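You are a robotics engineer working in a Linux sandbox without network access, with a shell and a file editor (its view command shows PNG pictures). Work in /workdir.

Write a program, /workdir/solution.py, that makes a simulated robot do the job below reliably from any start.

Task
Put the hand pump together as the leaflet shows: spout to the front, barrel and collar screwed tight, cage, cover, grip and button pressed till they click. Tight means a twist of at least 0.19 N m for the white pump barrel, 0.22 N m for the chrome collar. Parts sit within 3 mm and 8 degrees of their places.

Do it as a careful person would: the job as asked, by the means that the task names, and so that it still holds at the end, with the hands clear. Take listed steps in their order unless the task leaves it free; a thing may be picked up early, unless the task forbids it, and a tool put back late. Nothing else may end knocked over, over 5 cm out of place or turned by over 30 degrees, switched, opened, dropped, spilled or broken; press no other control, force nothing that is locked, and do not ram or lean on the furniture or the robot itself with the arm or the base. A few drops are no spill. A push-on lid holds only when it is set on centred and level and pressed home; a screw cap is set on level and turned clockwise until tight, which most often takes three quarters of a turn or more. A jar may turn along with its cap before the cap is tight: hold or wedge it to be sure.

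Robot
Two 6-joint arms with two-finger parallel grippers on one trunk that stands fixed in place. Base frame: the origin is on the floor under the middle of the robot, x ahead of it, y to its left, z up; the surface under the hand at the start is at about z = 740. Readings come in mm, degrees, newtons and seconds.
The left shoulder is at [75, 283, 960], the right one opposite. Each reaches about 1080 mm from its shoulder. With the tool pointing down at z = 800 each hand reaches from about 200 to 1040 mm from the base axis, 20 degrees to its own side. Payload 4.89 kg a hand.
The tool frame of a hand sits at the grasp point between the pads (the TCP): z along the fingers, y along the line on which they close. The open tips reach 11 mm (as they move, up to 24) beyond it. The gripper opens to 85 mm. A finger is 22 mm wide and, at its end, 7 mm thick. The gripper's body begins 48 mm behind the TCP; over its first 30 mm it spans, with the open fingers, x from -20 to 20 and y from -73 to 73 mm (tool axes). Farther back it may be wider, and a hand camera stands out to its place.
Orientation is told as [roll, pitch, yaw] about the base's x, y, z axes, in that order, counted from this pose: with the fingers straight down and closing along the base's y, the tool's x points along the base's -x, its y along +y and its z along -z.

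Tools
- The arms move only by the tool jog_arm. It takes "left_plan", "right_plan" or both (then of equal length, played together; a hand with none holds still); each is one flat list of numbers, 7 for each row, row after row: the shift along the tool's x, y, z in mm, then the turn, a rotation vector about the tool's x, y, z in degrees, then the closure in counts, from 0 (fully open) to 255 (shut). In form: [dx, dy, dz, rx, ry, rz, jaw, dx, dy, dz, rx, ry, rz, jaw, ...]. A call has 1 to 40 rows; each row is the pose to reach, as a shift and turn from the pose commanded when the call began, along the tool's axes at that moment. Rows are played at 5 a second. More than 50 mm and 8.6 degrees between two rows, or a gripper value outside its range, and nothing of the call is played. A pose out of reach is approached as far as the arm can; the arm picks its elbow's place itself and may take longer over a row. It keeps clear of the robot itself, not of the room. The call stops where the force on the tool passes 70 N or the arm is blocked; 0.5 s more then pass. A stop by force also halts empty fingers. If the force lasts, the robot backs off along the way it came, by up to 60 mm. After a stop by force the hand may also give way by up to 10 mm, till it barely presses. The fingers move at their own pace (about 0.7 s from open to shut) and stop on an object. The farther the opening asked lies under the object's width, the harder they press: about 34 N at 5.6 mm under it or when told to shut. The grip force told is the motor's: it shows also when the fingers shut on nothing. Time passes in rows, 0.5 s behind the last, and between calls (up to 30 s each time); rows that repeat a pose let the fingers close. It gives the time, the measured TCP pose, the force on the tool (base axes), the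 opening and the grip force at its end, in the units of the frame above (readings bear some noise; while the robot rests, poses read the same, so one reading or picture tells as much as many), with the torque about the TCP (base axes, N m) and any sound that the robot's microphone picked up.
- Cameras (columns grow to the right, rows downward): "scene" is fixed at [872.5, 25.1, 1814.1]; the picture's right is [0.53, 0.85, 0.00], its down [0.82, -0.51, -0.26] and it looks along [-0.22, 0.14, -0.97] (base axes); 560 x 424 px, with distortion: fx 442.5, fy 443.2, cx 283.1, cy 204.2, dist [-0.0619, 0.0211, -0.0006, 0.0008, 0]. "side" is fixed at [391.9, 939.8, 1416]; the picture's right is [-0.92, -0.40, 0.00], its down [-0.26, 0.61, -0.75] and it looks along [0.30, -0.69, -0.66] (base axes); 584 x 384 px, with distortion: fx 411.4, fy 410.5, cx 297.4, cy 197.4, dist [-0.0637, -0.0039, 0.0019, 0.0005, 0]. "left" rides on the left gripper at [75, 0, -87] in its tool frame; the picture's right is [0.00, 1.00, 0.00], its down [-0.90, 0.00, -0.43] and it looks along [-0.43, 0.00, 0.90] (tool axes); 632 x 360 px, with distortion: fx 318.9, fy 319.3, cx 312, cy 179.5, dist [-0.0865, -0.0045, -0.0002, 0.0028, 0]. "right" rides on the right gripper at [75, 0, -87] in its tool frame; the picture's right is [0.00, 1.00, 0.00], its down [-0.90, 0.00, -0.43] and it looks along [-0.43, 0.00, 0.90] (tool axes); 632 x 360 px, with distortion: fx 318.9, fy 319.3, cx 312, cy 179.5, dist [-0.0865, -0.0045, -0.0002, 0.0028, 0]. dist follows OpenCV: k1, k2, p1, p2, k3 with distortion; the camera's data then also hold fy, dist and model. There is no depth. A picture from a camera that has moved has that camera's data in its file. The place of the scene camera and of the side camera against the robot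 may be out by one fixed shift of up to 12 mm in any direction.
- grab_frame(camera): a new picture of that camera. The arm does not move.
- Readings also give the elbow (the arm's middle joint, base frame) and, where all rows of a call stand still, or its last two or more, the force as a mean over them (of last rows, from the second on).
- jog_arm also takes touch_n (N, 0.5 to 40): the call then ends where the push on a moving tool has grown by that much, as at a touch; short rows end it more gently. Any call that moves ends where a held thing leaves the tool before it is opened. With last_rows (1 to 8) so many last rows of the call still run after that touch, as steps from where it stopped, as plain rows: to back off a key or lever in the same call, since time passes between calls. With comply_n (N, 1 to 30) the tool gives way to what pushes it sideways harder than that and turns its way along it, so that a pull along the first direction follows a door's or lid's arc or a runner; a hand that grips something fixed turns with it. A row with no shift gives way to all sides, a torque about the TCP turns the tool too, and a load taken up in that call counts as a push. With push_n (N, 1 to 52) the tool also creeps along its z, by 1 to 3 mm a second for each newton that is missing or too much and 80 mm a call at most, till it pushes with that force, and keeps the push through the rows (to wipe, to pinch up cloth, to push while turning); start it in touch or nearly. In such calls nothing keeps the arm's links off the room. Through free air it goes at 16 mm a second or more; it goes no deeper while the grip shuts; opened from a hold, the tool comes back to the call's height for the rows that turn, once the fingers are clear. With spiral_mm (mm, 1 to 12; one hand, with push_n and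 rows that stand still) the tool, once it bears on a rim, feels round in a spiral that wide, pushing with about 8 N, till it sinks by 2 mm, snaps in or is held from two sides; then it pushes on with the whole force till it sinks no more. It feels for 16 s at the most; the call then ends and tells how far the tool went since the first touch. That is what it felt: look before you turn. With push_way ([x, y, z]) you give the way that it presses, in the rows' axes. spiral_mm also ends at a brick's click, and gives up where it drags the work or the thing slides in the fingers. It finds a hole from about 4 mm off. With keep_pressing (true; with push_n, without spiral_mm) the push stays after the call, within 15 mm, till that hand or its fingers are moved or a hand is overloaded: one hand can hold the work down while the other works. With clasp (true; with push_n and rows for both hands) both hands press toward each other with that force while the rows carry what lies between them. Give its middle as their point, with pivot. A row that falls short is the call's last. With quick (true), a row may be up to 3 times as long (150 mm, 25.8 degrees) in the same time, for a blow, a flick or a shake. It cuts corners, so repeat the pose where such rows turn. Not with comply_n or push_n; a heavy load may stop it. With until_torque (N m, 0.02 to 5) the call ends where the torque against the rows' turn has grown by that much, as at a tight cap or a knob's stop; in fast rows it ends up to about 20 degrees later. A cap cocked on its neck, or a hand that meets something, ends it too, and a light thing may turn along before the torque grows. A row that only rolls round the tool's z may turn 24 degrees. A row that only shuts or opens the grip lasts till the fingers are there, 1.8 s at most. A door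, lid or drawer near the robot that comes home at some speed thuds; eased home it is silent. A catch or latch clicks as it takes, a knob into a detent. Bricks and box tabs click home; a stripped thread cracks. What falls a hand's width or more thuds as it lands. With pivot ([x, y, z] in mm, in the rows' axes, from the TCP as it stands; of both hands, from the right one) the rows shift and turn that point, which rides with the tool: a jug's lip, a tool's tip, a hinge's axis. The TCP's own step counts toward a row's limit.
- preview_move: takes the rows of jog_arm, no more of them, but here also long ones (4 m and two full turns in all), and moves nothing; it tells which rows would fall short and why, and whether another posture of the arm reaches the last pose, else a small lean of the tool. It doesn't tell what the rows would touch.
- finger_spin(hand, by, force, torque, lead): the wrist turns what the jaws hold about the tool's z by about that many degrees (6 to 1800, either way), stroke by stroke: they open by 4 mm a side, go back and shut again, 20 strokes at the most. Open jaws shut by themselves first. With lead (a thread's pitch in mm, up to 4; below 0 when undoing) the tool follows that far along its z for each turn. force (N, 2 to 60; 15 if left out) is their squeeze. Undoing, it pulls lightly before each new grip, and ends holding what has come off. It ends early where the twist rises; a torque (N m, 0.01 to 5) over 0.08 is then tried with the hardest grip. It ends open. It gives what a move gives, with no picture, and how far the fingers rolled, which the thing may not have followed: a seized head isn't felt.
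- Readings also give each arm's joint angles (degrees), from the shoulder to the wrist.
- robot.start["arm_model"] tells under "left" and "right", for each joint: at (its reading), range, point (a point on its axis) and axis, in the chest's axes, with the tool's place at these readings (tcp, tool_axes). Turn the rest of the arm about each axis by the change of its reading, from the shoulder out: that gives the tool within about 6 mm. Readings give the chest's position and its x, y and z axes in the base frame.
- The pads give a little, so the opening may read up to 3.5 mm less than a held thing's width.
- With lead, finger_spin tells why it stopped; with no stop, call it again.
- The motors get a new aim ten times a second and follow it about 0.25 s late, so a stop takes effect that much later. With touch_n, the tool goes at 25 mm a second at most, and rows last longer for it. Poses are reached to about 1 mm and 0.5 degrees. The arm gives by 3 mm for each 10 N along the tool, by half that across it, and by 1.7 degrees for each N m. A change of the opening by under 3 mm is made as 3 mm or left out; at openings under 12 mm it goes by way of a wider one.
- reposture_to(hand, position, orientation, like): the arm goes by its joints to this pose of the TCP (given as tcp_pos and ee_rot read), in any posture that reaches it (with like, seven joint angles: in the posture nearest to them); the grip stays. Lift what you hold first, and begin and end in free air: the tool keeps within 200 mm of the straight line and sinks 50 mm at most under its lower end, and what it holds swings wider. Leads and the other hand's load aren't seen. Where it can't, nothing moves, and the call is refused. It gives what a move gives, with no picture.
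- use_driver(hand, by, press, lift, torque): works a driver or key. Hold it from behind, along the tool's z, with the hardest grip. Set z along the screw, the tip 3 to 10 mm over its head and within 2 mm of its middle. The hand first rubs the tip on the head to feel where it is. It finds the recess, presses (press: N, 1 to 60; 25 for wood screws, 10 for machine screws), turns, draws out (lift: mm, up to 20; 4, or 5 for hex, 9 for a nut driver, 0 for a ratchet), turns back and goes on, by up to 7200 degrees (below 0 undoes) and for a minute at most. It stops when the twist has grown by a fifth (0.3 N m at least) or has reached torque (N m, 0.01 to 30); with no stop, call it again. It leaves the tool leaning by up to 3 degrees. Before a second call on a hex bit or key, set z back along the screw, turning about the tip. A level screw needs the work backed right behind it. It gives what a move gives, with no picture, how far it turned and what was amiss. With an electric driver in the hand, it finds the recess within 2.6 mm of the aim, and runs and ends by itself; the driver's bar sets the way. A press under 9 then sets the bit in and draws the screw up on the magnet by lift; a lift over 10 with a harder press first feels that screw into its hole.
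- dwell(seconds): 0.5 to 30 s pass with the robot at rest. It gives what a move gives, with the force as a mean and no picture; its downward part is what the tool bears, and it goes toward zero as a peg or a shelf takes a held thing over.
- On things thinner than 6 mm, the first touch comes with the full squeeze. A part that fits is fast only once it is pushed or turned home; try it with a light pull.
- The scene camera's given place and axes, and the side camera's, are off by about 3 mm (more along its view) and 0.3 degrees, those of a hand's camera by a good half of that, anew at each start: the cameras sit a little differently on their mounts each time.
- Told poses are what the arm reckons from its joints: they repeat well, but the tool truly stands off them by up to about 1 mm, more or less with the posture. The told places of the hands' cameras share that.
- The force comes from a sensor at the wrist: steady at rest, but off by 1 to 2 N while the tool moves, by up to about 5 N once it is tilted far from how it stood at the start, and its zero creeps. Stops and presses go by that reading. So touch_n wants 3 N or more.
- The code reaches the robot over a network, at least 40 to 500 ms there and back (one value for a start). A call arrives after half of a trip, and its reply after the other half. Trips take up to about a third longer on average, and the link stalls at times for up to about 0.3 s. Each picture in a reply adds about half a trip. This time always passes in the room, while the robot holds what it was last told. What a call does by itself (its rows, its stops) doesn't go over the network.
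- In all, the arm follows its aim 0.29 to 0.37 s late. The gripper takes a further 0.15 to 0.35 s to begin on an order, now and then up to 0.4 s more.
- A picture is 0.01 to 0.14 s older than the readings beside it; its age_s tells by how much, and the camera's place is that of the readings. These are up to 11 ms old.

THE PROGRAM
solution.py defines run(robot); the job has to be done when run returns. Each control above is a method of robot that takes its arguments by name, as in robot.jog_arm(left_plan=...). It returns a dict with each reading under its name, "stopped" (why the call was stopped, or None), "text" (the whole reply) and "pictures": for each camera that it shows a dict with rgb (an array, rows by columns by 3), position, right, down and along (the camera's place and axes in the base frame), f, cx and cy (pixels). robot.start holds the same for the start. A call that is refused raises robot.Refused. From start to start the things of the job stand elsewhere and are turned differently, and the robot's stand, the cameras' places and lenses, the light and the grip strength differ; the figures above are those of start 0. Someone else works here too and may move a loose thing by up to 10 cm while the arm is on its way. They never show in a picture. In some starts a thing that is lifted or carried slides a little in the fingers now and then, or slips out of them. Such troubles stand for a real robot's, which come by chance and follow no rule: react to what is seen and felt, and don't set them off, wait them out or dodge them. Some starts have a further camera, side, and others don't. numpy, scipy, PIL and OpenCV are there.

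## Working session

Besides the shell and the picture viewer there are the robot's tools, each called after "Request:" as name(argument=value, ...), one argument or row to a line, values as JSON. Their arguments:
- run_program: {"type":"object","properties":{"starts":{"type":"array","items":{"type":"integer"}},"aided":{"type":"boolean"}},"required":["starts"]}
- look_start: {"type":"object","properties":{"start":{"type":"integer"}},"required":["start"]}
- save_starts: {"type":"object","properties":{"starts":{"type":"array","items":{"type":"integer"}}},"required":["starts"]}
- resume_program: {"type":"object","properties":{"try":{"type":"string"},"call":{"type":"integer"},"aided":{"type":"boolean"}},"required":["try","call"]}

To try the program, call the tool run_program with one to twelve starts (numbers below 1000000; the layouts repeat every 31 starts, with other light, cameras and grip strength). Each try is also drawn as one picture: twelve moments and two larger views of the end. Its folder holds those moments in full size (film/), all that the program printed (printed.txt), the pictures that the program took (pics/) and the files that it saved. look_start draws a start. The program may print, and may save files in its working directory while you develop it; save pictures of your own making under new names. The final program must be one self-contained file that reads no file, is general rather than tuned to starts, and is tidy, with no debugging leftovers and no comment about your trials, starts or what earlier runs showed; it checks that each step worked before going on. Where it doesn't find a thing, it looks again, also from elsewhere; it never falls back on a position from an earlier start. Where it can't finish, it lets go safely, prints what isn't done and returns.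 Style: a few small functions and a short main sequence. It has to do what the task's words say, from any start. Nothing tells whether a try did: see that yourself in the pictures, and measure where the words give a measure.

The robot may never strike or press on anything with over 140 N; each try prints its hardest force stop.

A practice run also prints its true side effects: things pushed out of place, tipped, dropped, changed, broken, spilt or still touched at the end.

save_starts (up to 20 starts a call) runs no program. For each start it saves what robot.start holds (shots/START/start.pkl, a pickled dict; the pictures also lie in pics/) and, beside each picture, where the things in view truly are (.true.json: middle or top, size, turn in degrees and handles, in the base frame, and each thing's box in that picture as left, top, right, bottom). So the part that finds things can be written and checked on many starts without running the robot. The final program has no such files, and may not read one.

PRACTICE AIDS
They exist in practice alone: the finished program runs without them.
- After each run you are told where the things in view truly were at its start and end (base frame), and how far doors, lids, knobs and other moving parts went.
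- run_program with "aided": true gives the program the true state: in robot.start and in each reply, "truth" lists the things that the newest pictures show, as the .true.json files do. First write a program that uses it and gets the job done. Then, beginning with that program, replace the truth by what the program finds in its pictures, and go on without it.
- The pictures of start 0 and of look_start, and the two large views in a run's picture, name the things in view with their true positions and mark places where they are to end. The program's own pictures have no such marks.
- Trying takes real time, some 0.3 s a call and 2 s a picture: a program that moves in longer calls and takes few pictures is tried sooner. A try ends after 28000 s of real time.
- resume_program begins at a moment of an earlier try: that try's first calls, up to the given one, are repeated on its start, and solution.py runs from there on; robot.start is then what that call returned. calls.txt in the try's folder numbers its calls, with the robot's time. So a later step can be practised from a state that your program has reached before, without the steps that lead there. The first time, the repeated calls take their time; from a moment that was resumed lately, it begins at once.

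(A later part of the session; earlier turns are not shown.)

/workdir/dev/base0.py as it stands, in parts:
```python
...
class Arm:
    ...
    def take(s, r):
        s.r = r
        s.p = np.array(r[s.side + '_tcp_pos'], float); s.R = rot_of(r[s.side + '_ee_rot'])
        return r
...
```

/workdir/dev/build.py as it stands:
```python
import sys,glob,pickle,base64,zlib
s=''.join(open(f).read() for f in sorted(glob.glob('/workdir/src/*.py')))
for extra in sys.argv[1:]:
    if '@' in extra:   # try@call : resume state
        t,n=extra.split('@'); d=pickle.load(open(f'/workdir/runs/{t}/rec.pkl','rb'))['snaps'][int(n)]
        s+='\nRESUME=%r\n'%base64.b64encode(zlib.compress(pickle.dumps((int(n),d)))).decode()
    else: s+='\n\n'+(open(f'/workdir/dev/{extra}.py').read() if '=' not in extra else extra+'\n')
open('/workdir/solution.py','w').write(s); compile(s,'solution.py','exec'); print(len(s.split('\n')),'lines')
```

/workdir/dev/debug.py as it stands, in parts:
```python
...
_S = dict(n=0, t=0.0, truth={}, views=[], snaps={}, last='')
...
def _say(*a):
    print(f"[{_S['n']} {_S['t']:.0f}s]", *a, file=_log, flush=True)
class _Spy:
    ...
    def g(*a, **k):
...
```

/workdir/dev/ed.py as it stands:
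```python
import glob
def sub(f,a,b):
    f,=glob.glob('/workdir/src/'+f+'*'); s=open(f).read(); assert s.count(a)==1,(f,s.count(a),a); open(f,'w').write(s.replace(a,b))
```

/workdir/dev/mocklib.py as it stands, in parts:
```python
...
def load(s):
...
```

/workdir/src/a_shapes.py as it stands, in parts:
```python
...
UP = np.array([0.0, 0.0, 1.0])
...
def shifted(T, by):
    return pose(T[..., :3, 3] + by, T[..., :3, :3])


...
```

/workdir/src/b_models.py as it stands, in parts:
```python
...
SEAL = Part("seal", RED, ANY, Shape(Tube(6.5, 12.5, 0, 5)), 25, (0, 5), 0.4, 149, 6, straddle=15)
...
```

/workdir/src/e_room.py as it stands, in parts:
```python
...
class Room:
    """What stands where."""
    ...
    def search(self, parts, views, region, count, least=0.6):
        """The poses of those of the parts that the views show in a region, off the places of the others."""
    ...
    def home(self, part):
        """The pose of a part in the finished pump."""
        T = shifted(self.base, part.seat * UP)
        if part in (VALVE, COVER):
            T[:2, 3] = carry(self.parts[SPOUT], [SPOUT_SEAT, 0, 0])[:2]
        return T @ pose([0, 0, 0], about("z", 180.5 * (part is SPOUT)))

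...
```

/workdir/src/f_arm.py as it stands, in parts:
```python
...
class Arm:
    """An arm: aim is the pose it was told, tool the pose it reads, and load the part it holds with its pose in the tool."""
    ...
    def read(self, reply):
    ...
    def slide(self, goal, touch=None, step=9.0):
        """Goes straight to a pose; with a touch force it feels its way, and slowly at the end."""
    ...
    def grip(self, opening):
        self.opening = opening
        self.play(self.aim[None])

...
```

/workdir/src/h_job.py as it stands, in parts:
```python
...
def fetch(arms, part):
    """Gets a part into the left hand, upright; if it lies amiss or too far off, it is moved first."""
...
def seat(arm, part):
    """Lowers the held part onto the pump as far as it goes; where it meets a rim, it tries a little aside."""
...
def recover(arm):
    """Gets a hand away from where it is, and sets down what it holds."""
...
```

```bash
cd /workdir; for s in 044_start107 044_start23 044_start5 043_start1018; do echo == $s; grep -B5 -A4 "seal slipped" runs/$s/log.txt | sed 's/stopped in row [0-9]* (left hand)://' | cut -c1-215; done; echo; grep -h -A6 "pick .* seal" runs/03[2-8]*/log.txt runs/04[034]*/log.txt | grep "jog . 1 " | sed 's/.* w //' | awk '{printf "%s/%s ",$1,$2}'; echo; grep -h -A6 "pick .* gasket" runs/03[2-8]*/log.txt runs/04[034]*/log.txt | grep "jog . 1 " | sed 's/.* w //' | awk '{printf "%s/%s ",$1,$2}'
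```

```text
== 044_start107
[361 978s]      . jog l 20  [743.5  68.3 821.9] [ -0.1  -0.2 -14.9] F [ 0.6  0.2 -0.3] w 36.4 0.0 tz -0.02 
[363 980s]      . jog l 2  [743.6  68.4 797.4] [ -0.1  -0.2 -14.9] F [0.2 0.4 0. ] w 36.4 0.0 tz -0.02 
[364 983s]      . jog l 6 {'touch_n': 4} [743.9  68.3 770.8] [  0.   -0.2 -14.9] F [-0.4 -0.1  1.7] w 36.4 0.1 tz -0.02 
[365 986s]      . jog l 1  [744.4  68.4 772.2] [  0.    0.  -14.9] F [ 0.2 -0.1  4.7] w 18.4 18.2 tz -0.03 
[366 988s]      . jog l 4  [744.1  68.2 805.4] [  0.    0.  -14.9] F [ 0.2  0.  -0.8] w 23.2 1.9 tz -0.06  the held thing left the tool; the commanded pose is now the measured one
[366 988s] !! TROUBLE the seal slipped out of the fingers ['pick', 'slide', 'play']
[366 988s] recover left
[366 988s] recover right
[366 988s] ==== INSTALL seal last jog_arm
[367 991s]      . jog l 3  [744.3  68.  812.4] [  0.    0.  -14.9] F [ 0.2  0.2 -0.4] w 85.1 0.0 tz -0.03 
== 044_start23
[267 672s]      . jog l 6 {'touch_n': 4} [631.8 -83.9 771.1] [  0.    0.1 -23.9] F [-0.3  1.2  0.6] w 35.6 0.2 tz 0.01  the force on the tool changed by as much as was asked; the commanded pose now li
[268 674s]      . jog l 1  [632.2 -84.  772.2] [  0.1   0.  -23.9] F [0.7 1.9 2.3] w 19.6 11.0 tz 0.0 
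[269 675s]      . jog l 4  [631.7 -84.1 806.3] [  0.    0.1 -23.9] F [-0.4  1.1 -0.5] w 19.6 10.5 tz -0.01 
[269 675s] seat seal
[270 677s]      . jog l 35  [655.2  -9.1 809.1] [  0.1   0.  -19.3] F [-0.2  0.7 -0.3] w 16.8 0.0 tz 0.01  the held thing left the tool; the commanded pose is now the measured one
[270 677s] !! TROUBLE the seal slipped out of the fingers ['seat', 'travel', 'play']
[270 677s] recover left
[270 677s] recover right
[270 677s] ==== INSTALL seal last jog_arm
[271 680s]      . jog l 3  [655.2  -9.2 812.4] [  0.1   0.  -14.7] F [-0.5  0.7 -0.1] w 84.8 0.0 tz 0.0 
--
[290 724s]      . jog l 22  [641.1 -50.8 822.7] [  0.1  -0.1 -35.9] F [-0.1  0.4 -0.5] w 36.0 0.1 tz 0.0 
[292 725s]      . jog l 2  [641.3 -50.5 797. ] [  0.1   0.  -35.8] F [-0.3  0.2  0.1] w 36.0 0.1 tz 0.02 
[293 728s]      . jog l 6 {'touch_n': 4} [641.8 -50.4 771. ] [  0.    0.  -35.8] F [-0.2  1.3  2.3] w 36.0 0.0 tz 0.03 
[294 730s]      . jog l 1  [641.8 -50.7 772.1] [  0.   0. -36.] F [-0.8  0.4  4.4] w 19.2 21.1 tz 0.01 
[295 732s]      . jog l 4  [641.3 -50.6 805.5] [  0.   0. -36.] F [-0.5  0.3 -0.5] w 26.0 1.5 tz -0.01  the held thing left the tool; the commanded pose is now the measured one
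[295 732s] !! TROUBLE the seal slipped out of the fingers ['pick', 'slide', 'play']
[295 732s] recover left
[295 732s] recover right
[295 732s] ==== INSTALL seal last jog_arm
[296 734s]      . jog l 3  [641.3 -50.6 812.5] [  0.   0. -30.] F [-0.2  1.1 -0.1] w 85.2 0.1 tz 0.0 
== 044_start5
[306 806s]      . jog l 22  [644.9 -24.5 822.3] [  0.    0.1 -30. ] F [-0.7 -0.5  1.4] w 35.6 0.1 tz 0.0 
[308 807s]      . jog l 2  [645.1 -24.8 797.5] [  0.    0.1 -30.1] F [-0.6  0.5  1.1] w 35.6 0.1 tz 0.02 
[309 810s]      . jog l 6 {'touch_n': 4} [644.3 -24.9 771. ] [  0.    0.1 -30.1] F [-0.8  0.2  2. ] w 35.6 0.0 tz 0.03  the force on the tool changed by as much as was asked; the commanded pose now li
[310 812s]      . jog l 1  [644.9 -24.2 772.4] [  0.    0.  -30.1] F [-1.2  0.1  5.6] w 18.5 15.4 tz 0.0 
[311 814s]      . jog l 4  [644.5 -24.1 805.9] [  0.   -0.1 -30.1] F [-0.2 -0.6 -0.2] w 19.5 1.5 tz -0.01  the held thing left the tool; the commanded pose is now the measured one
[311 814s] !! TROUBLE the seal slipped out of the fingers ['pick', 'slide', 'play']
[311 814s] recover left
[311 814s] recover right
[311 814s] ==== INSTALL seal last jog_arm
[312 816s]      . jog l 3  [644.5 -24.3 812.4] [  0.   -0.1 -30.1] F [-0.2 -0.1  0.5] w 84.8 0.0 tz 0.0 
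== 043_start1018
[309 818s]      . jog l 6 {'touch_n': 4} [838.6 183.6 763.1] [ 0.  -0.1 89.8] F [-0.9  1.3  1.4] w 35.6 0.1 
[310 821s]      . jog l 1  [839.3 183.8 764.3] [ 0.   0.2 89.9] F [-1.8  1.4  4.3] w 19.2 11.7 
[311 823s]      . jog l 4  [839.1 183.8 797.4] [ 0.   0.2 89.9] F [-0.7  1.3 -1. ] w 19.2 10.8 
[311 823s] seat seal
[312 826s]      . jog l 21  [817.1 228.5 920.7] [-0.1  0.1 48.3] F [-0.8  1.4 -1. ] w 16.4 0.0  the held thing left the tool; the commanded pose is now the measured one heard: thud
[312 826s] !! TROUBLE the seal slipped out of the fingers ['seat', 'travel', 'play']
[312 826s] recover left
[312 826s] recover right
[312 826s] ==== INSTALL seal last jog_arm
[313 830s]      . jog l 12  [817.3 228.2 882.5] [ -0.1   0.1 105. ] F [-0.5  1.2 -0.9] w 85.3 0.0 

19.2/13.1 20.0/14.1 19.6/11.3 18.5/18.4 19.2/8.9 19.2/10.4 19.5/15.8 19.5/10.1 19.5/8.0 18.7/19.1 17.6/25.8 20.0/10.3 20.0/13.4 20.0/12.7 20.0/13.2 19.2/12.4 19.2/13.9 18.9/15.4 16.8/0.3 19.9/9.3 19.9/8.5 20.1/12.9 19.5/12.6 19.8/9.8 19.2/15.7 18.8/15.6 19.3/12.9 18.0/16.6 20.0/10.7 19.6/4.9 19.6/10.5 20.1/11.8 19.6/12.6 19.7/9.1 19.7/9.9 19.6/10.0 19.6/12.1 19.6/8.2 19.9/9.3 19.5/11.8 19.6/13.2 20.0/13.7 20.2/11.4 20.5/11.3 18.4/18.4 19.1/13.8 20.4/10.4 19.9/7.7 19.2/16.8 18.8/16.7 19.6/12.4 20.0/8.7 20.0/9.5 19.6/0.0 18.8/19.6 18.8/13.5 19.2/11.4 20.5/11.8 20.5/11.9 18.5/16.2 19.6/8.4 19.9/9.2 18.4/19.9 19.2/11.7 19.2/11.2 19.2/15.7 18.8/13.8 19.6/12.3 19.2/5.7 20.1/10.5 16.8/0.1 20.1/11.9 19.7/11.5 18.0/18.6 19.2/14.2 19.6/13.7 19.5/11.5 19.5/10.9 18.7/12.4 18.4/18.2 18.4/17.0 18.6/11.9 19.4/11.1 19.6/11.0 19.2/21.1 18.5/16.9 19.6/8.3 19.9/9.2 20.1/12.7 20.1/12.9 19.5/9.9 18.5/15.4 18.7/20.7 15.1/44.6 15.7/38.7 18.0/14.2 17.6/16.4 15.1/36.4 20.0/0.1 18.4/26.4 
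6.4/38.9 6.4/39.1 7.3/54.6 6.4/53.6 6.4/48.4 6.2/56.9 6.5/45.0 7.9/47.9 6.5/46.5 7.2/38.2 6.8/37.6 6.4/48.1 6.5/60.8 6.6/52.9 6.3/52.8 6.4/42.5 6.3/33.6 6.9/48.8 7.0/32.8 6.4/31.8 6.5/60.4 6.8/47.6 6.8/39.1 7.2/39.8 6.5/39.8 6.8/50.3 6.8/49.6 7.9/53.6 6.7/53.0 7.0/56.8 6.6/34.5 7.5/42.2 6.5/41.0 7.0/51.3 7.6/32.6 6.5/31.4 7.2/59.5 7.3/54.7 7.1/28.7 6.5/46.5 7.2/47.1 6.5/49.6 7.2/51.1 6.4/41.0 6.4/55.5 8.1/46.7 6.5/46.0 6.5/45.3 7.6/31.8 7.2/31.7 6.4/54.9 6.3/33.4 6.4/54.6 6.4/54.5 6.5/46.0 6.5/45.2 6.5/60.8 7.2/39.5 6.4/39.1 6.5/40.1 6.5/44.3 6.7/45.6 7.3/55.6 6.3/53.0 7.3/53.9 6.4/54.9 6.8/48.3 6.5/59.2 7.2/43.1 6.3/33.7 7.3/48.6 6.5/44.8 7.9/47.9 6.5/46.6 
```

```bash
cd /workdir; cat > dev/t_grip.py <<'E'
def run(robot):
    robot=_Spy(robot); room=Room(); arm=Arm(robot,'left',room)
    def rd(): return f"{arm.width}/{arm.squeeze}"
    for rep in range(5):
        for name,seq in (('direct',[17]),('27,17',[27,17]),('27,22,18',[27,22,18]),('20',[20]),('27,20',[27,20]),('14',[14])):
            arm.grip(36); out=[]; t0=_S['t']
            for o in seq: arm.grip(o); out.append(rd())
            out.append('| %.1f'%(_S['t']-t0))
            for k in range(4): arm.grip(seq[-1]); out.append(rd())
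            _say('GRIP',name,*out,'%.1f'%(_S['t']-t0))
E
python3 dev/build.py debug t_grip
```

```text
1828 lines
```

Request:
resume_program(
  try="044_start6",
  call=419,
  aided=true,
)

```text
start 6: the program ran to its end; ended at 1317 s after 200 calls; force stops 0; side effects: none; picture: runs/045_start6/film.png
truly, at the start (base frame, mm): blue valve ball middle [721.0, 316.0, 748.0], turned 54.0 degrees; black gasket middle [716.0, 73.0, 748.0], turned -13.0 degrees; chrome spout middle [726.0, 515.0, 758.0], turned -97.0 degrees; green outlet valve middle [944.0, 141.0, 749.0], turned -155.0 degrees; orange plunger middle [1028.0, -132.0, 789.0], turned 165.0 degrees; grey guide bush middle [741.0, 159.0, 748.0], turned 157.0 degrees; red rod seal middle [861.0, -118.0, 750.0], turned -40.0 degrees; yellow ball cage middle [723.0, -61.0, 759.0], turned -92.0 degrees; white pump barrel middle [817.0, 291.0, 767.0], turned 10.0 degrees; chrome valve cover middle [775.0, -160.0, 759.0], turned -165.0 degrees; chrome collar middle [860.0, 9.0, 765.0], turned -92.0 degrees; black ribbed grip middle [702.0, 429.0, 750.0], turned -116.0 degrees; grey grip button middle [862.0, -71.0, 763.0], turned -92.0 degrees
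truly, at the end (base frame, mm): blue valve ball middle [844.0, 180.0, 809.0], turned 45.0 degrees; black gasket middle [845.0, 181.0, 837.0], turned 58.0 degrees; chrome spout middle [809.0, 179.0, 857.0], turned -89.0 degrees; green outlet valve middle [944.0, 141.0, 749.0], turned -155.0 degrees; orange plunger middle [844.0, 180.0, 871.0], turned -147.0 degrees; grey guide bush middle [844.0, 180.0, 881.0], turned 159.0 degrees; red rod seal middle [727.0, -44.0, 750.0], turned -48.0 degrees; yellow ball cage middle [844.0, 180.0, 811.0], turned -65.0 degrees; white pump barrel middle [844.0, 180.0, 835.0], turned 27.0 degrees; chrome valve cover middle [777.0, -164.0, 759.0], turned -164.0 degrees; chrome collar middle [859.0, 6.0, 765.0], turned -91.0 degrees; black ribbed grip middle [702.0, 429.0, 750.0], turned -116.0 degrees; grey grip button middle [862.0, -72.0, 763.0], turned -91.0 degrees; small draining board middle [828.0, -68.0, 750.0], turned -91.0 degrees; stove leaflet middle [883.0, 40.0, 493.0], turned -90.0 degrees; locker tray middle [749.0, -409.0, 532.0], turned -90.0 degrees
```

```bash
cd /workdir; d=$(ls -d runs/* | tail -1); echo $d; grep -E "GRIP|TROUBLE" $d/log.txt | cut -d']' -f2- | sort -s -k2,2
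```

```text
runs/045_start6
 GRIP 14 16.7/20.9 | 1.8 16.7/21.3 16.7/21.1 16.7/21.1 16.7/20.6 5.8
 GRIP 14 16.7/21.3 | 2.2 16.7/21.5 16.7/21.1 16.7/21.3 16.7/21.8 6.2
 GRIP 14 16.7/19.5 | 2.2 16.7/20.3 16.7/20.5 16.7/20.0 16.7/20.6 6.2
 GRIP 14 16.7/19.7 | 2.3 16.7/20.1 16.7/19.9 16.7/19.9 16.7/19.8 6.3
 GRIP 14 13.7/0.0 | 1.4 13.7/0.1 13.7/0.0 13.7/0.0 13.7/0.0 5.4
 GRIP 20 19.6/7.2 | 1.6 19.6/8.4 19.6/7.7 19.6/8.0 19.6/8.0 5.6
 GRIP 20 21.2/4.6 | 1.4 21.2/5.1 21.2/4.8 21.2/4.9 21.2/4.6 5.4
 GRIP 20 21.6/8.3 | 2.2 20.9/5.0 20.9/4.9 20.9/4.8 20.9/4.4 6.2
 GRIP 20 19.6/8.2 | 1.6 19.6/8.3 19.6/8.4 19.6/8.4 19.6/8.5 5.6
 GRIP 20 19.6/0.0 | 1.4 19.6/0.0 19.6/0.1 19.6/0.0 19.6/0.1 5.5
 GRIP 27,17 27.5/0.0 19.3/9.9 | 2.8 19.3/10.0 19.3/10.5 19.3/10.2 18.7/9.7 6.8
 GRIP 27,17 27.2/0.0 18.4/12.3 | 3.0 18.4/12.4 18.4/11.1 18.4/11.6 18.4/11.5 7.0
 GRIP 27,17 27.2/0.1 18.4/11.8 | 3.1 18.4/11.7 18.4/11.8 18.4/12.4 18.4/12.6 7.1
 GRIP 27,17 27.2/0.0 19.6/20.0 | 3.5 18.4/11.9 18.4/11.2 18.4/11.7 18.4/11.5 8.1
 GRIP 27,17 27.2/0.1 18.7/20.1 | 3.7 21.6/4.6 20.9/15.9 17.3/1.8 16.7/1.0 9.6
 GRIP 27,20 27.2/0.0 19.6/7.3 | 3.0 19.6/7.1 19.6/7.5 19.6/8.1 19.6/7.8 7.0
 GRIP 27,20 26.8/0.1 21.2/4.8 | 2.6 21.2/4.2 21.2/4.3 21.2/4.6 20.9/4.4 6.6
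 GRIP 27,20 26.8/0.0 20.9/4.7 | 2.8 20.9/5.0 20.9/4.1 20.9/4.5 20.9/4.8 6.9
 GRIP 27,20 27.2/0.0 21.6/4.8 | 3.4 20.0/6.4 20.0/6.1 20.0/6.8 20.0/7.0 7.4
 GRIP 27,20 26.8/0.0 19.6/0.0 | 3.0 19.6/0.1 19.6/0.1 19.6/0.1 19.6/0.0 7.0
 GRIP 27,22,18 26.8/0.1 22.3/2.9 27.5/0.7 | 4.6 19.6/7.9 19.6/8.0 19.6/8.0 19.6/7.7 8.6
 GRIP 27,22,18 27.2/0.1 22.9/1.5 21.6/13.9 | 5.2 19.3/9.3 19.3/9.3 19.3/9.2 19.3/9.0 9.9
 GRIP 27,22,18 27.2/0.1 21.6/3.6 21.6/4.3 | 4.6 22.0/4.0 21.2/0.0 20.0/16.8 21.2/12.5 10.9
 GRIP 27,22,18 27.2/0.0 21.2/5.1 18.7/2.9 | 5.5 28.1/0.1 16.4/31.2 22.3/3.6 19.6/7.5 11.5
 GRIP 27,22,18 26.8/0.0 21.6/0.1 17.6/0.1 | 4.3 17.6/0.1 17.6/0.0 17.6/0.0 17.6/0.0 8.2
 GRIP direct 15.1/36.9 | 1.6 15.7/0.1 18.4/18.2 18.7/10.5 18.7/10.9 7.7
 GRIP direct 18.4/11.8 | 1.6 18.4/11.8 18.4/11.6 18.4/12.1 18.4/12.1 5.6
 GRIP direct 18.0/14.0 | 2.5 18.7/11.1 18.7/11.0 18.7/11.4 18.7/10.9 6.5
 GRIP direct 18.7/9.8 | 2.3 18.4/11.0 18.4/11.4 18.4/11.8 18.4/10.4 6.4
 GRIP direct 21.2/9.8 | 2.2 20.9/15.3 18.7/11.0 18.7/11.4 18.7/11.3 8.1
```

```bash
cd /workdir; cat > /tmp/e.py <<'E'
import sys; sys.path.insert(0,'/workdir/dev')
from ed import sub
sub('f_','''    def look(self):''','''    def take(self, opening):
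        """Shuts the fingers and waits for them to come to rest, which takes a while on rubber."""
        for _ in range(7):
            width, squeeze = self.width, self.squeeze
            self.grip(opening)
            if abs(self.width - width) < 0.5 and abs(self.squeeze - squeeze) < 2.5:
                break

    def look(self):''')
sub('h_','''    arm.grip(max(part.width - 8, 0))
    if not arm.holds or not -2.5 - 4.7 * (part is SEAL) < arm.width - part.width < 2.5:''','''    arm.take(max(part.width - 8 - 3 * (part is SEAL), 0))
    if not arm.holds or not -2.5 - 9 * (part is SEAL) < arm.width - part.width < 2.5:''')
sub('z_','for left in range(5, -1, -1):','for left in range(9, -1, -1):')
E
python3 /tmp/e.py
cat > dev/t_seal2.py <<'E'
_install1=install
def install(arms, part):
    if part is not SEAL: return
    left=arms[0]
    for k in range(9):
        try:
            fetch(arms, part); w=left.width,left.squeeze; n=_S['n']
            seat(left, part)
            _say('SEAL',w,'calls',_S['n']-n,left.width,'h %.1f'%((left.tool@left.load[1])[2,3]-left.room.home(part)[2,3]))
        except Trouble as e: _say('SEAL trouble',e)
        recover(left)
    raise SystemExit
def tighten(arm, part): pass
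E
grep "INSTALL seal" runs/044_start6/log.txt
```

```text
[342 866s] ==== INSTALL seal last jog_arm
[356 898s] ==== INSTALL seal last jog_arm
[371 936s] ==== INSTALL seal last jog_arm
[408 1031s] ==== INSTALL seal last jog_arm
[422 1061s] ==== INSTALL seal last jog_arm
[437 1094s] ==== INSTALL seal last jog_arm
```

```bash
cd /workdir; python3 dev/build.py debug t_seal2 044_start6@342
```

```text
1841 lines
```

Request:
resume_program(
  try="044_start6",
  call=342,
  aided=true,
)

```text
start 6: the program ran to its end; ended at 1770 s after 493 calls; force stops 0; side effects: none; picture: runs/046_start6/film.png
truly, at the start (base frame, mm): blue valve ball middle [721.0, 316.0, 748.0], turned 54.0 degrees; black gasket middle [716.0, 73.0, 748.0], turned -13.0 degrees; chrome spout middle [726.0, 515.0, 758.0], turned -97.0 degrees; green outlet valve middle [944.0, 141.0, 749.0], turned -155.0 degrees; orange plunger middle [1028.0, -132.0, 789.0], turned 165.0 degrees; grey guide bush middle [741.0, 159.0, 748.0], turned 157.0 degrees; red rod seal middle [861.0, -118.0, 750.0], turned -40.0 degrees; yellow ball cage middle [723.0, -61.0, 759.0], turned -92.0 degrees; white pump barrel middle [817.0, 291.0, 767.0], turned 10.0 degrees; chrome valve cover middle [775.0, -160.0, 759.0], turned -165.0 degrees; chrome collar middle [860.0, 9.0, 765.0], turned -92.0 degrees; black ribbed grip middle [702.0, 429.0, 750.0], turned -116.0 degrees; grey grip button middle [862.0, -71.0, 763.0], turned -92.0 degrees
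truly, at the end (base frame, mm): blue valve ball middle [844.0, 180.0, 809.0], turned 45.0 degrees; black gasket middle [845.0, 181.0, 837.0], turned 58.0 degrees; chrome spout middle [809.0, 179.0, 857.0], turned -89.0 degrees; green outlet valve middle [944.0, 141.0, 749.0], turned -155.0 degrees; orange plunger middle [845.0, 180.0, 871.0], turned -147.0 degrees; grey guide bush middle [845.0, 180.0, 881.0], turned 158.0 degrees; red rod seal middle [728.0, -44.0, 750.0], turned -108.0 degrees; yellow ball cage middle [844.0, 180.0, 811.0], turned -65.0 degrees; white pump barrel middle [844.0, 180.0, 835.0], turned 27.0 degrees; chrome valve cover middle [777.0, -162.0, 759.0], turned -165.0 degrees; chrome collar middle [859.0, 8.0, 765.0], turned -91.0 degrees; black ribbed grip middle [702.0, 429.0, 750.0], turned -116.0 degrees; grey grip button middle [863.0, -72.0, 763.0], turned -91.0 degrees; small draining board middle [828.0, -66.0, 750.0], turned -91.0 degrees; stove leaflet middle [883.0, 40.0, 493.0], turned -90.0 degrees
```

```bash
cd /workdir; d=$(ls -d runs/* | tail -1); echo $d; grep -E "SEAL|TROUBLE|heard|Error" $d/log.txt | cut -c1-150; awk '/pick /{p=1;printf "\n"} p&&/jog . 1 /{sub(/.* w /,""); printf "%s/%s ",$1,$2} /seat |set_down/{p=0}' $d/log.txt
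```

```text
runs/046_start6
[381 950s] SEAL (17.3, 20.2) calls 5 24.5 h -0.1
[458 1082s] !! TROUBLE the seal does not go on ['seat']
[458 1082s] SEAL trouble the seal does not go on
[533 1209s] !! TROUBLE the seal does not go on ['seat']
[533 1209s] SEAL trouble the seal does not go on
[582 1301s] SEAL (16.7, 19.8) calls 28 23.9 h -0.5
[612 1364s] SEAL (17.3, 20.5) calls 9 24.8 h 0.0
[687 1491s] !! TROUBLE the seal does not go on ['seat']
[687 1491s] SEAL trouble the seal does not go on
[736 1583s] SEAL (17.3, 20.8) calls 28 24.8 h -0.5
[786 1674s] SEAL (17.3, 21.4) calls 29 24.8 h -0.2
[828 1755s] SEAL (17.3, 22.1) calls 21 24.5 h 0.3

16.7/20.1 16.7/19.4 
17.3/20.1 17.3/19.9 
17.3/19.2 17.3/19.3 
17.3/22.4 17.3/22.1 
16.7/20.4 16.7/20.4 
17.3/20.9 17.3/20.2 
17.3/20.0 17.3/20.2 
17.3/20.1 17.3/20.5 
17.3/21.8 17.3/21.8 
17.3/21.1 17.3/21.3 
```

```bash
cd /workdir; python3 - <<'E'
import sys; sys.path.insert(0,'/workdir/dev')
from ed import sub
sub('h_','arm.take(max(part.width - 8 - 3 * (part is SEAL), 0))','arm.take(max(part.width - 8, 0))')
E
sed -i 's/range(9)/range(12)/' dev/t_seal2.py; python3 dev/build.py debug t_seal2 044_start6@342
```

```text
1841 lines
```

Request:
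resume_program(
  try="044_start6",
  call=342,
  aided=true,
)

```text
start 6: the program ran to its end; ended at 1343 s after 223 calls; force stops 0; side effects: none; picture: runs/047_start6/film.png
truly, at the start (base frame, mm): blue valve ball middle [721.0, 316.0, 748.0], turned 54.0 degrees; black gasket middle [716.0, 73.0, 748.0], turned -13.0 degrees; chrome spout middle [726.0, 515.0, 758.0], turned -97.0 degrees; green outlet valve middle [944.0, 141.0, 749.0], turned -155.0 degrees; orange plunger middle [1028.0, -132.0, 789.0], turned 165.0 degrees; grey guide bush middle [741.0, 159.0, 748.0], turned 157.0 degrees; red rod seal middle [861.0, -118.0, 750.0], turned -40.0 degrees; yellow ball cage middle [723.0, -61.0, 759.0], turned -92.0 degrees; white pump barrel middle [817.0, 291.0, 767.0], turned 10.0 degrees; chrome valve cover middle [775.0, -160.0, 759.0], turned -165.0 degrees; chrome collar middle [860.0, 9.0, 765.0], turned -92.0 degrees; black ribbed grip middle [702.0, 429.0, 750.0], turned -116.0 degrees; grey grip button middle [862.0, -71.0, 763.0], turned -92.0 degrees
truly, at the end (base frame, mm): black gasket middle [845.0, 181.0, 837.0], turned 58.0 degrees; chrome spout middle [809.0, 179.0, 857.0], turned -89.0 degrees; green outlet valve middle [944.0, 141.0, 749.0], turned -155.0 degrees; orange plunger middle [844.0, 180.0, 871.0], turned -147.0 degrees; grey guide bush middle [844.0, 180.0, 881.0], turned 159.0 degrees; red rod seal middle [728.0, -44.0, 750.0], turned -170.0 degrees; white pump barrel middle [844.0, 180.0, 835.0], turned 27.0 degrees; chrome valve cover middle [787.0, -160.0, 759.0], turned -166.0 degrees; chrome collar middle [873.0, 8.0, 765.0], turned -92.0 degrees; black ribbed grip middle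 [702.0, 429.0, 750.0], turned -116.0 degrees; grey grip button middle [874.0, -72.0, 763.0], turned -92.0 degrees; small draining board middle [842.0, -66.0, 750.0], turned -92.0 degrees; stove leaflet middle [883.0, 40.0, 493.0], turned -90.0 degrees
```

```bash
cd /workdir; d=$(ls -d runs/* | tail -1); echo $d; grep -E "SEAL|TROUBLE|heard|Error" $d/log.txt | cut -c1-150; awk '/pick /{p=1;printf "\n"} p&&/jog . 1 /{sub(/.* w /,""); printf "%s/%s ",$1,$2} /seat |set_down/{p=0}' $d/log.txt
```

```text
runs/047_start6
[377 941s] !! TROUBLE the seal slipped out of the fingers ['pick', 'slide', 'play']
[377 941s] SEAL trouble the seal slipped out of the fingers
[391 973s] !! TROUBLE the seal slipped out of the fingers ['pick', 'slide', 'play']
[391 973s] SEAL trouble the seal slipped out of the fingers
[411 1015s] !! TROUBLE the seal slipped out of the fingers ['pick', 'slide', 'play']
[411 1015s] SEAL trouble the seal slipped out of the fingers
[426 1049s] !! TROUBLE the seal slipped out of the fingers ['pick', 'slide', 'play']
[426 1049s] SEAL trouble the seal slipped out of the fingers
[439 1075s] !! TROUBLE the seal slipped out of the fingers ['pick', 'slide', 'play']
[439 1075s] SEAL trouble the seal slipped out of the fingers
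[453 1104s] !! TROUBLE the seal slipped out of the fingers ['pick', 'slide', 'play']
[453 1104s] SEAL trouble the seal slipped out of the fingers
[466 1130s] !! TROUBLE the seal slipped out of the fingers ['pick', 'slide', 'play']
[466 1130s] SEAL trouble the seal slipped out of the fingers
[481 1161s] !! TROUBLE the seal slipped out of the fingers ['pick', 'slide', 'play']
[481 1161s] SEAL trouble the seal slipped out of the fingers
[494 1184s] !! TROUBLE the seal slipped out of the fingers ['pick', 'slide', 'play']
[494 1184s] SEAL trouble the seal slipped out of the fingers
[513 1228s] SEAL (18.7, 11.6) calls 5 24.5 h 0.2
[537 1280s] !! TROUBLE the seal slipped out of the fingers ['pick', 'slide', 'play']
[537 1280s] SEAL trouble the seal slipped out of the fingers
[558 1328s] SEAL (18.7, 11.2) calls 5 23.9 h -0.1

19.3/8.4 18.7/10.6 18.7/10.5 
18.0/12.2 18.0/14.5 
17.6/16.5 17.6/15.3 
25.2/0.3 17.3/29.6 15.1/38.1 15.7/41.5 18.0/13.9 18.7/21.0 20.3/14.0 
18.0/17.1 17.6/16.4 
15.7/37.6 15.7/36.1 
18.0/16.0 18.4/14.0 
18.4/16.6 18.4/16.5 
19.3/8.8 18.7/8.9 15.7/38.1 15.7/36.1 
18.4/16.7 18.4/16.7 
18.0/15.6 18.4/15.7 
18.7/0.2 18.0/21.5 18.7/15.4 18.0/16.3 18.4/16.3 
26.5/0.5 16.4/36.3 18.7/12.6 18.7/12.3 
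```

```bash
cd /workdir; grep -B5 "TROUBLE" runs/047_start6/log.txt | grep "jog" | sed 's/stopped in row [0-9]* (left hand)://; s/the force on the tool changed.*/STOP/; s/; the commanded.*//' | cut -c13-175 | head -44; grep -B6 "seat seal" runs/047_start6/log.txt | grep jog | sed 's/stopped in row [0-9]* (left hand)://; s/the force on the tool changed.*/STOP/' | cut -c13-175
```

```text
    . jog l 2  [726.9 -43.  797.3] [  0.2   0.  -30.2] F [ 0.6 -1.6  1. ] w 36.4 0.1 tz 0.04 
    . jog l 6 {'touch_n': 4} [727.6 -43.1 771.2] [  0.1   0.  -30.2] F [ 1.  -0.7  2.3] w 36.4 1.0 tz -0.01 
    . jog l 1  [728.2 -43.1 772.4] [  0.    0.  -30.2] F [ 0.9 -0.8  6. ] w 18.0 12.2 tz 0.0 
    . jog l 1  [728.  -43.4 772.3] [  0.    0.  -30.2] F [ 0.3 -1.3  5.8] w 18.0 14.5 tz 0.04 
    . jog l 4  [727.7 -43.3 804.8] [  0.    0.  -30.2] F [ 0.1 -0.6 -0.2] w 16.7 0.1 tz 0.02  the held thing left the tool
    . jog l 2  [727.8 -43.3 797.2] [0.1 0.  0.2] F [ 0.5 -0.8 -0.3] w 35.6 0.1 tz 0.03 
    . jog l 6 {'touch_n': 4} [727.7 -43.1 771.4] [0.1 0.  0.2] F [ 0.  -0.9  0.9] w 35.6 0.1 tz 0.03  STOP
    . jog l 1  [727.8 -42.5 772.6] [0.  0.  0.2] F [ 0.2 -1.3  1.8] w 17.6 16.5 tz 0.02 
    . jog l 1  [727.6 -42.7 772.6] [0.  0.  0.2] F [ 0.8 -0.8  2.3] w 17.6 15.3 tz 0.02  the held thing left the tool
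    . jog l 4  [727.8 -43.1 807.2] [ 0.  -0.1  0.2] F [ 0.1 -1.6 -0.6] w 17.3 0.1 tz 0.01  the held thing left the tool
     . jog l 1  [728.1 -43.4 772.4] [  0.1   0.  -59.8] F [ 0.1 -1.4  3.2] w 15.7 41.5 tz 0.03 
     . jog l 1  [728.2 -43.3 772.2] [  0.    0.  -59.8] F [ 0.6 -0.5  5.9] w 18.0 13.9 tz 0.03 
     . jog l 1  [728.3 -42.9 772.5] [  0.    0.  -59.8] F [ 0.  -1.5  3.3] w 18.7 21.0 tz 0.01 
     . jog l 1  [728.2 -43.1 772.4] [  0.    0.1 -59.8] F [-1.2  1.  10.6] w 20.3 14.0 tz 0.03 
     . jog l 4  [727.8 -43.3 805.5] [  0.    0.  -59.8] F [ 0.5 -1.   0.3] w 16.7 0.0 tz 0.01  the held thing left the tool
     . jog l 2  [727.4 -43.5 796.8] [ 0.1 -0.1 29.7] F [ 0.3 -0.9  0.4] w 35.6 0.1 tz 0.03 
     . jog l 6 {'touch_n': 4} [727.6 -43.7 771.2] [ 0.  -0.1 29.7] F [ 0.8 -0.4  1.9] w 35.6 0.1 tz 0.03 
     . jog l 1  [727.8 -43.7 772.5] [-0.2  0.  29.7] F [-0.7 -1.2  7. ] w 18.0 17.1 tz 0.04 
     . jog l 1  [727.5 -43.4 772.5] [ 0.   0.  29.7] F [0.6 0.2 6.1] w 17.6 16.4 tz 0.04 
     . jog l 4  [727.5 -43.4 805.1] [ 0.   0.  29.7] F [ 0.5 -0.5  0.1] w 16.7 0.1 tz 0.03  the held thing left the tool
     . jog l 2  [727.3 -42.8 796.9] [  0.    0.  -84.2] F [ 0.6 -1.5  0.4] w 36.0 0.0 tz 0.03 
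     . jog l 6 {'touch_n': 4} [727.6 -43.3 771.4] [  0.    0.  -84.2] F [ 1.1 -0.4  1.4] w 36.0 0.0 tz 0.04  STOP
     . jog l 1  [727.5 -43.2 772.6] [  0.    0.  -84.2] F [ 0.8 -0.1  2.7] w 15.7 37.6 tz 0.02 
     . jog l 1  [727.1 -43.3 772.7] [  0.    0.  -84.2] F [ 1.2 -0.7  3.8] w 15.7 36.1 tz 0.04 
     . jog l 4  [727.7 -43.4 806.2] [  0.1   0.  -84.1] F [-0.2 -0.8 -0.3] w 20.0 0.1 tz 0.02  the held thing left the tool
     . jog l 2  [727.4 -43.2 797.1] [   0.     0.  -104.9] F [ 0.1 -0.2  0.3] w 36.4 0.2 tz 0.02 
     . jog l 6 {'touch_n': 4} [727.8 -43.3 771.3] [   0.     0.  -104.9] F [ 0.6 -0.7  0.7] w 36.4 0.1 tz 0.05  STOP
     . jog l 1  [727.4 -43.4 772.3] [   0.     0.  -104.9] F [ 0.  -0.9  2.4] w 18.0 16.0 tz 0.02 
     . jog l 1  [728.1 -43.1 772.3] [   0.     0.  -104.9] F [ 0.  -2.6  3. ] w 18.4 14.0 tz 0.06 
     . jog l 4  [728.  -43.2 806.2] [  -0.4   -0.1 -104.9] F [ 0.1 -1.2 -0.1] w 16.4 0.1 tz 0.01  the held thing left the tool
     . jog l 2  [727.9 -43.1 797.6] [ 0.1  0.  59.9] F [ 0.  -0.8  0.2] w 36.0 0.1 tz 0.02 
     . jog l 6 {'touch_n': 4} [727.8 -43.1 771.1] [ 0.   0.  59.9] F [ 0.5 -0.2  2.3] w 36.0 0.0 tz 0.02 
     . jog l 1  [727.9 -43.  772.6] [ 0.   0.  59.9] F [ 0.6 -0.5  4.4] w 18.4 16.6 tz 0.03 
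     . jog l 1  [727.4 -42.8 772.7] [-0.1  0.  59.9] F [-0.1  0.2  5.2] w 18.4 16.5 tz 0.02 
     . jog l 4  [727.7 -43.2 804.8] [-0.1  0.  59.9] F [ 0.5 -0.8 -0.2] w 18.7 0.1 tz 0.0  the held thing left the tool
     . jog l 1  [728.4 -43.1 772.6] [   0.     0.  -135.1] F [ 1.7 -1.8  2.2] w 19.3 8.8 tz 0.01 
     . jog l 1  [727.5 -42.5 772.4] [  -0.2    0.  -135.1] F [-0.6  1.4  3.9] w 18.7 8.9 tz 0.05 
     . jog l 1  [727.8 -42.7 772.5] [  -0.1    0.  -135.1] F [ 1.7 -1.9  2.4] w 15.7 38.1 tz 0.04 
     . jog l 1  [728.4 -42.7 772.5] [   0.     0.  -135.1] F [ 0.3 -0.7  3.4] w 15.7 36.1 tz 0.03 
     . jog l 4  [728.3 -43.1 806.2] [   0.2    0.1 -135.1] F [ 0.4 -1.3  0.2] w 20.0 0.3 tz 0.0  the held thing left the tool
     . jog l 2  [727.8 -43.6 796.8] [ 0.1  0.  89.7] F [-0.1 -1.3 -0.3] w 35.6 0.0 tz 0.04 
     . jog l 6 {'touch_n': 4} [727.6 -43.7 771.2] [ 0.   0.  89.7] F [-0.3 -1.1  1.9] w 35.6 0.1 tz 0.02 
     . jog l 1  [727.8 -44.1 772.4] [ 0.   0.  89.8] F [ 0.1 -1.3  3.5] w 18.4 16.7 tz 0.02 
     . jog l 1  [727.8 -44.1 772.4] [ 0.   0.  89.8] F [-0.7 -0.6  5.1] w 18.4 16.7 tz 0.04 
     . jog l 15  [728.1 -43.3 822.7] [  0.    0.1 117. ] F [-0.2 -0.5 -1. ] w 36.4 0.2 tz 0.02 
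     . jog l 2  [728.  -43.4 797.3] [  0.    0.  116.9] F [ 0.  -1.3  0.3] w 36.4 0.0 tz 0.03 
     . jog l 6 {'touch_n': 4} [728.3 -43.4 771.4] [  0.    0.  116.9] F [ 0.4 -1.4  0.6] w 36.4 0.0 tz 0.04  STOP
     . jog l 1  [728.  -43.7 772.2] [  0.    0.  116.9] F [ 0.2 -1.6  2.9] w 18.0 15.6 tz 0.02 
     . jog l 1  [728.1 -43.5 772.2] [  0.    0.  116.9] F [-0.1 -0.9  3.6] w 18.4 15.7 tz 0.04 
     . jog l 4  [727.8 -43.4 806.2] [  0.    0.  116.9] F [ 0.5 -0.8 -0.3] w 18.7 11.6 tz 0.02 
     . jog l 6 {'touch_n': 4} [727.7 -44.1 771.2] [  0.1   0.1 -44.9] F [-0.5 -1.4  2.9] w 36.4 0.9 tz 0.01 
     . jog l 1  [727.7 -44.5 772.1] [  0.    0.  -44.9] F [-1.  -2.4  4.1] w 26.5 0.5 tz 0.01 
     . jog l 1  [727.9 -44.8 772.6] [  0.    0.  -44.9] F [ 1.  -1.4  2.2] w 16.4 36.3 tz 0.02 
     . jog l 1  [728.4 -44.2 772.4] [  0.1  -0.1 -44.8] F [ 2.6 -0.1  5. ] w 18.7 12.6 tz 0.0 
     . jog l 1  [728.3 -44.2 772.4] [  0.1  -0.1 -44.8] F [2.6 0.1 5.2] w 18.7 12.3 tz 0.0 
     . jog l 4  [728.  -44.6 805.5] [  0.1   0.  -44.8] F [ 0.2 -1.1 -0.6] w 18.7 11.2 tz 0.01 
```

```bash
cd /workdir; python3 - <<'E'
import re,glob,collections
C=collections.defaultdict(list)
for d in sorted(glob.glob('runs/02[89]_*')+glob.glob('runs/03[2-8]_*')+glob.glob('runs/04[034]_*')):
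    try: L=open(d+'/log.txt').read().split('\n')
    except: continue
    for i,l in enumerate(L):
        m=re.search(r'pick (\w+) seal lean (\d+)',l)
        if m:
            seg=L[i+1:i+9]; g=[k for k,x in enumerate(seg) if re.search(r'jog . 1 ',x)]
            if not g: continue
            x=seg[g[0]]; mm=re.search(r"(\S+) *\] \[[^\]]*\] F \[.*?(\S+) *\] w (\S+) (\S+)",x)
            z=float(mm[1]); bad=any('TROUBLE' in y for y in seg[g[0]:g[0]+3])
            C[('board' if z>769 else 'table',m[2]!='0')].append(f"{d[5:8]}.{d[14:]}{m[1][0]}:{mm[2]}:{mm[4]}{'!!' if bad else ''}")
for k,v in C.items(): print(k,len(v),*v)
E
```

```text
('board', False) 43 028.0l:4.6:8.6!! 028.0l:3.5:13.2 028.3l:2.9:30.7!! 028.3l:3.2:10.0 029.12l:5.2:18.2 032.15l:6.:18.4 032.4l:5.2:15.8 032.5l:4.1:8.0 032.6r:2.8:19.1 032.6l:4.3:25.8!! 032.6l:3.9:10.3 033.25r:3.3:12.9 033.25l:4.:12.6 037.107l:5.8:16.6 037.112r:2.8:10.7 037.112l:6.3:4.9 037.122l:3.7:9.9 038.124l:2.7:11.8 038.127l:4.8:18.4 038.132l:5.3:7.7 038.133l:2.9:16.7 040.1015l:3.3:0.0!! 040.1015l:4.4:19.6!! 040.1015l:1.9:13.5 043.1015l:1.5:19.9 043.112r:3.:12.3 043.112l:4.3:5.7 044.107l:4.7:18.2!! 044.107l:5.5:17.0 044.14l:5.3:11.1 044.23l:2.3:11.0 044.23l:4.4:21.1!! 044.23l:4.1:16.9 044.25r:3.1:12.7 044.25l:3.6:12.9 044.5l:5.6:15.4!! 044.5l:3.3:20.7 044.6r:3.3:38.7!! 044.6r:4.5:14.2 044.6l:5.5:16.4!! 044.6l:3.6:36.4!! 044.6l:5.1:0.1!! 044.6l:5.8:26.4
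('table', False) 64 028.1r:2.9:13.9 028.1l:6.:13.1 028.2l:4.9:14.0 028.7l:5.4:12.2 029.10l:3.9:11.6 029.13l:3.:14.1 029.16l:3.2:9.2 029.17r:5.:9.2 029.17l:5.5:9.4 029.8l:5.6:8.7 029.8l:3.9:10.1 029.9l:3.3:12.6 032.11l:5.6:14.1 032.15r:1.:11.3 032.16l:3.1:8.9 032.16l:3.3:10.4 032.5r:2.5:10.1 033.18l:5.8:13.4 033.20l:2.6:12.7 033.20l:3.4:13.2 033.21l:5.:12.4 033.22l:3.8:13.9 033.22l:4.6:15.4 033.24l:3.5:0.3!! 033.24l:3.:9.3 033.24l:3.4:8.5 033.26l:5.7:9.8 037.103l:2.9:15.7 037.103l:2.3:15.6 037.120l:3.2:10.5 037.120l:6.6:11.8 037.121l:2.6:12.6 037.123l:2.9:10.0 037.123l:2.9:12.1 037.24l:3.7:8.2 037.24l:5.5:9.3 038.125r:2.8:13.2 038.125l:4.3:13.7 038.126l:5.4:11.3 038.131l:4.7:13.8 038.137l:3.:12.4 040.1012l:4.7:8.7 040.1012l:5.5:9.5 040.1018l:3.6:11.4 040.126l:6.3:11.9 040.131l:0.1:16.2 040.24l:3.3:8.4 040.24l:5.1:9.2 043.1018l:4.3:11.7 043.1018l:3.8:11.2 043.103l:3.:15.7 043.103l:2.3:13.8 043.120l:3.:10.5 043.120l:6.1:0.1!! 043.120l:6.1:11.9 043.13l:3.3:11.5 043.131l:5.4:18.6 043.22l:3.3:14.2 043.22l:3.2:13.7 044.10l:3.3:11.5 044.10l:4.3:10.9 044.24l:3.8:8.3 044.24l:3.3:9.2 044.5r:4.7:9.9
('board', True) 9 028.2l:0.4:11.1 029.12l:0.1:0.0 029.12l:-0.5:0.0 029.12r:-0.5:10.1 029.9l:5.1:14.7 038.126r:4.2:11.4 038.133l:4.4:16.8 040.126l:4.1:11.8 044.6l:6.1:44.6!!
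('table', True) 7 029.8l:6.4:9.8 032.11r:3.9:13.1 037.107l:3.6:12.9 037.122l:2.5:9.1 038.132l:2.3:10.4 044.107l:2.6:12.4 044.14l:4.3:11.9
```

```bash
cd /workdir; python3 - <<'E'
import sys; sys.path.insert(0,'/workdir/dev')
from ed import sub
sub('h_','''    arm.take(max(part.width - 8, 0))''','''    if part is SEAL:  # a soft grip needs the finger tips clear of the ground
        arm.slide(shifted(goal, (arm.tool[2, 3] - goal[2, 3] + 2.1) * UP))
    arm.take(max(part.width - 8, 0))''')
E
python3 dev/build.py debug t_seal2 044_start6@342
```

```text
1843 lines
```

Request:
resume_program(
  try="044_start6",
  call=342,
  aided=true,
)

```text
start 6: the program ran to its end; ended at 1696 s after 389 calls; force stops 0; side effects: none; picture: runs/048_start6/film.png
truly, at the start (base frame, mm): blue valve ball middle [721.0, 316.0, 748.0], turned 54.0 degrees; black gasket middle [716.0, 73.0, 748.0], turned -13.0 degrees; chrome spout middle [726.0, 515.0, 758.0], turned -97.0 degrees; green outlet valve middle [944.0, 141.0, 749.0], turned -155.0 degrees; orange plunger middle [1028.0, -132.0, 789.0], turned 165.0 degrees; grey guide bush middle [741.0, 159.0, 748.0], turned 157.0 degrees; red rod seal middle [861.0, -118.0, 750.0], turned -40.0 degrees; yellow ball cage middle [723.0, -61.0, 759.0], turned -92.0 degrees; white pump barrel middle [817.0, 291.0, 767.0], turned 10.0 degrees; chrome valve cover middle [775.0, -160.0, 759.0], turned -165.0 degrees; chrome collar middle [860.0, 9.0, 765.0], turned -92.0 degrees; black ribbed grip middle [702.0, 429.0, 750.0], turned -116.0 degrees; grey grip button middle [862.0, -71.0, 763.0], turned -92.0 degrees
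truly, at the end (base frame, mm): black gasket middle [845.0, 181.0, 837.0], turned 58.0 degrees; chrome spout middle [809.0, 179.0, 857.0], turned -89.0 degrees; green outlet valve middle [944.0, 141.0, 749.0], turned -155.0 degrees; orange plunger middle [845.0, 180.0, 871.0], turned -147.0 degrees; grey guide bush middle [844.0, 179.0, 881.0], turned 159.0 degrees; red rod seal middle [728.0, -45.0, 750.0], turned -138.0 degrees; white pump barrel middle [844.0, 180.0, 835.0], turned 27.0 degrees; chrome valve cover middle [775.0, -160.0, 759.0], turned -165.0 degrees; chrome collar middle [860.0, 9.0, 765.0], turned -92.0 degrees; black ribbed grip middle [702.0, 429.0, 750.0], turned -116.0 degrees; grey grip button middle [863.0, -71.0, 763.0], turned -92.0 degrees; small draining board middle [828.0, -65.0, 750.0], turned -92.0 degrees; stove leaflet middle [883.0, 40.0, 493.0], turned -90.0 degrees
```

```bash
cd /workdir; d=$(ls -d runs/* | tail -1); echo $d; grep -E "SEAL|TROUBLE|heard|Error" $d/log.txt | cut -c1-150; awk '/pick /{p=1;printf "\n"} p&&/jog . 1 /{s=$0; sub(/\] \[.*/,"",s); sub(/.* /,"",s); f=$0; sub(/\] w .*/,"",f); sub(/.*[ \[]/,"",f); sub(/.* w /,""); printf "z%s F%s %s/%s  ",s,f,$1,$2} /seat |set_down/{p=0}' $d/log.txt
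```

```text
runs/048_start6
[402 991s] SEAL (18.7, 11.5) calls 21 24.5 h -0.3
[430 1052s] SEAL (19.3, 11.8) calls 5 24.8 h -1.5
[459 1114s] SEAL (18.7, 11.5) calls 5 24.5 h -0.5
[486 1173s] SEAL (18.7, 11.6) calls 5 24.5 h 0.0
[522 1246s] SEAL (19.3, 12.5) calls 13 24.8 h -0.4
[553 1313s] SEAL (18.4, 11.6) calls 5 23.9 h -0.4
[584 1377s] SEAL (18.7, 10.8) calls 5 23.9 h -1.0
[612 1438s] SEAL (18.7, 12.1) calls 5 24.5 h -0.9
[639 1497s] SEAL (18.7, 12.1) calls 5 24.5 h -0.2
[667 1558s] SEAL (18.7, 11.6) calls 5 24.5 h -0.7
[696 1619s] SEAL (19.3, 12.4) calls 5 24.8 h -1.4
[724 1680s] SEAL (18.7, 12.1) calls 5 24.5 h -0.4

z773.1 F 26.8/1.5  z773.5 F-0.1 18.4/11.7  z773.5 F-0.3 18.4/11.8  
z773.9 F2.5 18.7/12.0  z773.9 F2.4 18.7/11.8  
z773.9 F0.5 19.3/18.2  z773.7 F3.4 19.3/11.4  z773.7 F3.2 19.3/12.1  
z772.4 F0.1 21.6/4.7  z772.7 F0.2 19.3/13.3  z772.7 F 18.7/11.7  z772.7 F-0.1 18.7/11.9  
z773.4 F2.9 18.7/11.7  z773.4 F 18.7/11.6  
z773.5 F0.3 20.9/6.5  z773.2 F0.3 19.6/13.1  z773.1 F0.4 19.3/11.7  
z773.4 F0.1 18.0/14.1  z774.1 F2.8 15.7/36.2  z F2.7 18.7/12.3  z774.1 F2.7 18.0/14.2  z F3.6 18.7/11.9  z F3.7 18.7/11.4  
z773.6 F0.5 18.0/15.0  z772.8 F0.8 15.1/36.2  z772.7 F0.1 21.2/12.3  z773.2 F0.1 19.6/13.3  z773.3 F0.2 18.7/10.9  z773.3 F 18.7/10.7  
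z773.5 F0.3 20.0/0.9  z774.1 F2.9 18.7/13.3  z774.1 F3.6 18.7/11.7  
z773.5 F0.6 18.7/12.2  z773.5 F0.2 18.7/12.2  
z773.2 F3.6 18.0/2.7  z773.1 F1.1 18.7/11.6  z773.1 F 18.7/11.3  
z774.1 F2.3 15.7/37.7  z773.8 F0.6 17.6/3.0  z773.7 F0.9 19.3/11.9  z773.7 F0.7 19.3/12.2  
z772.8 F0.5 19.3/19.7  z772.8 F0.6 18.4/11.3  z772.8 F0.6 18.7/11.3  
```

```bash
cd /workdir; python3 dev/build.py; rm -rf dev/src_049; cp -r src dev/src_049; cp solution.py dev/final_049.py; python3 -m pyflakes solution.py 2>&1 | head; awk 'length>135' solution.py | wc -l; grep -n "open(\|pickle\|truth\|_say" solution.py | head
```

```text
1708 lines
python3.13: No module named pyflakes
0
```

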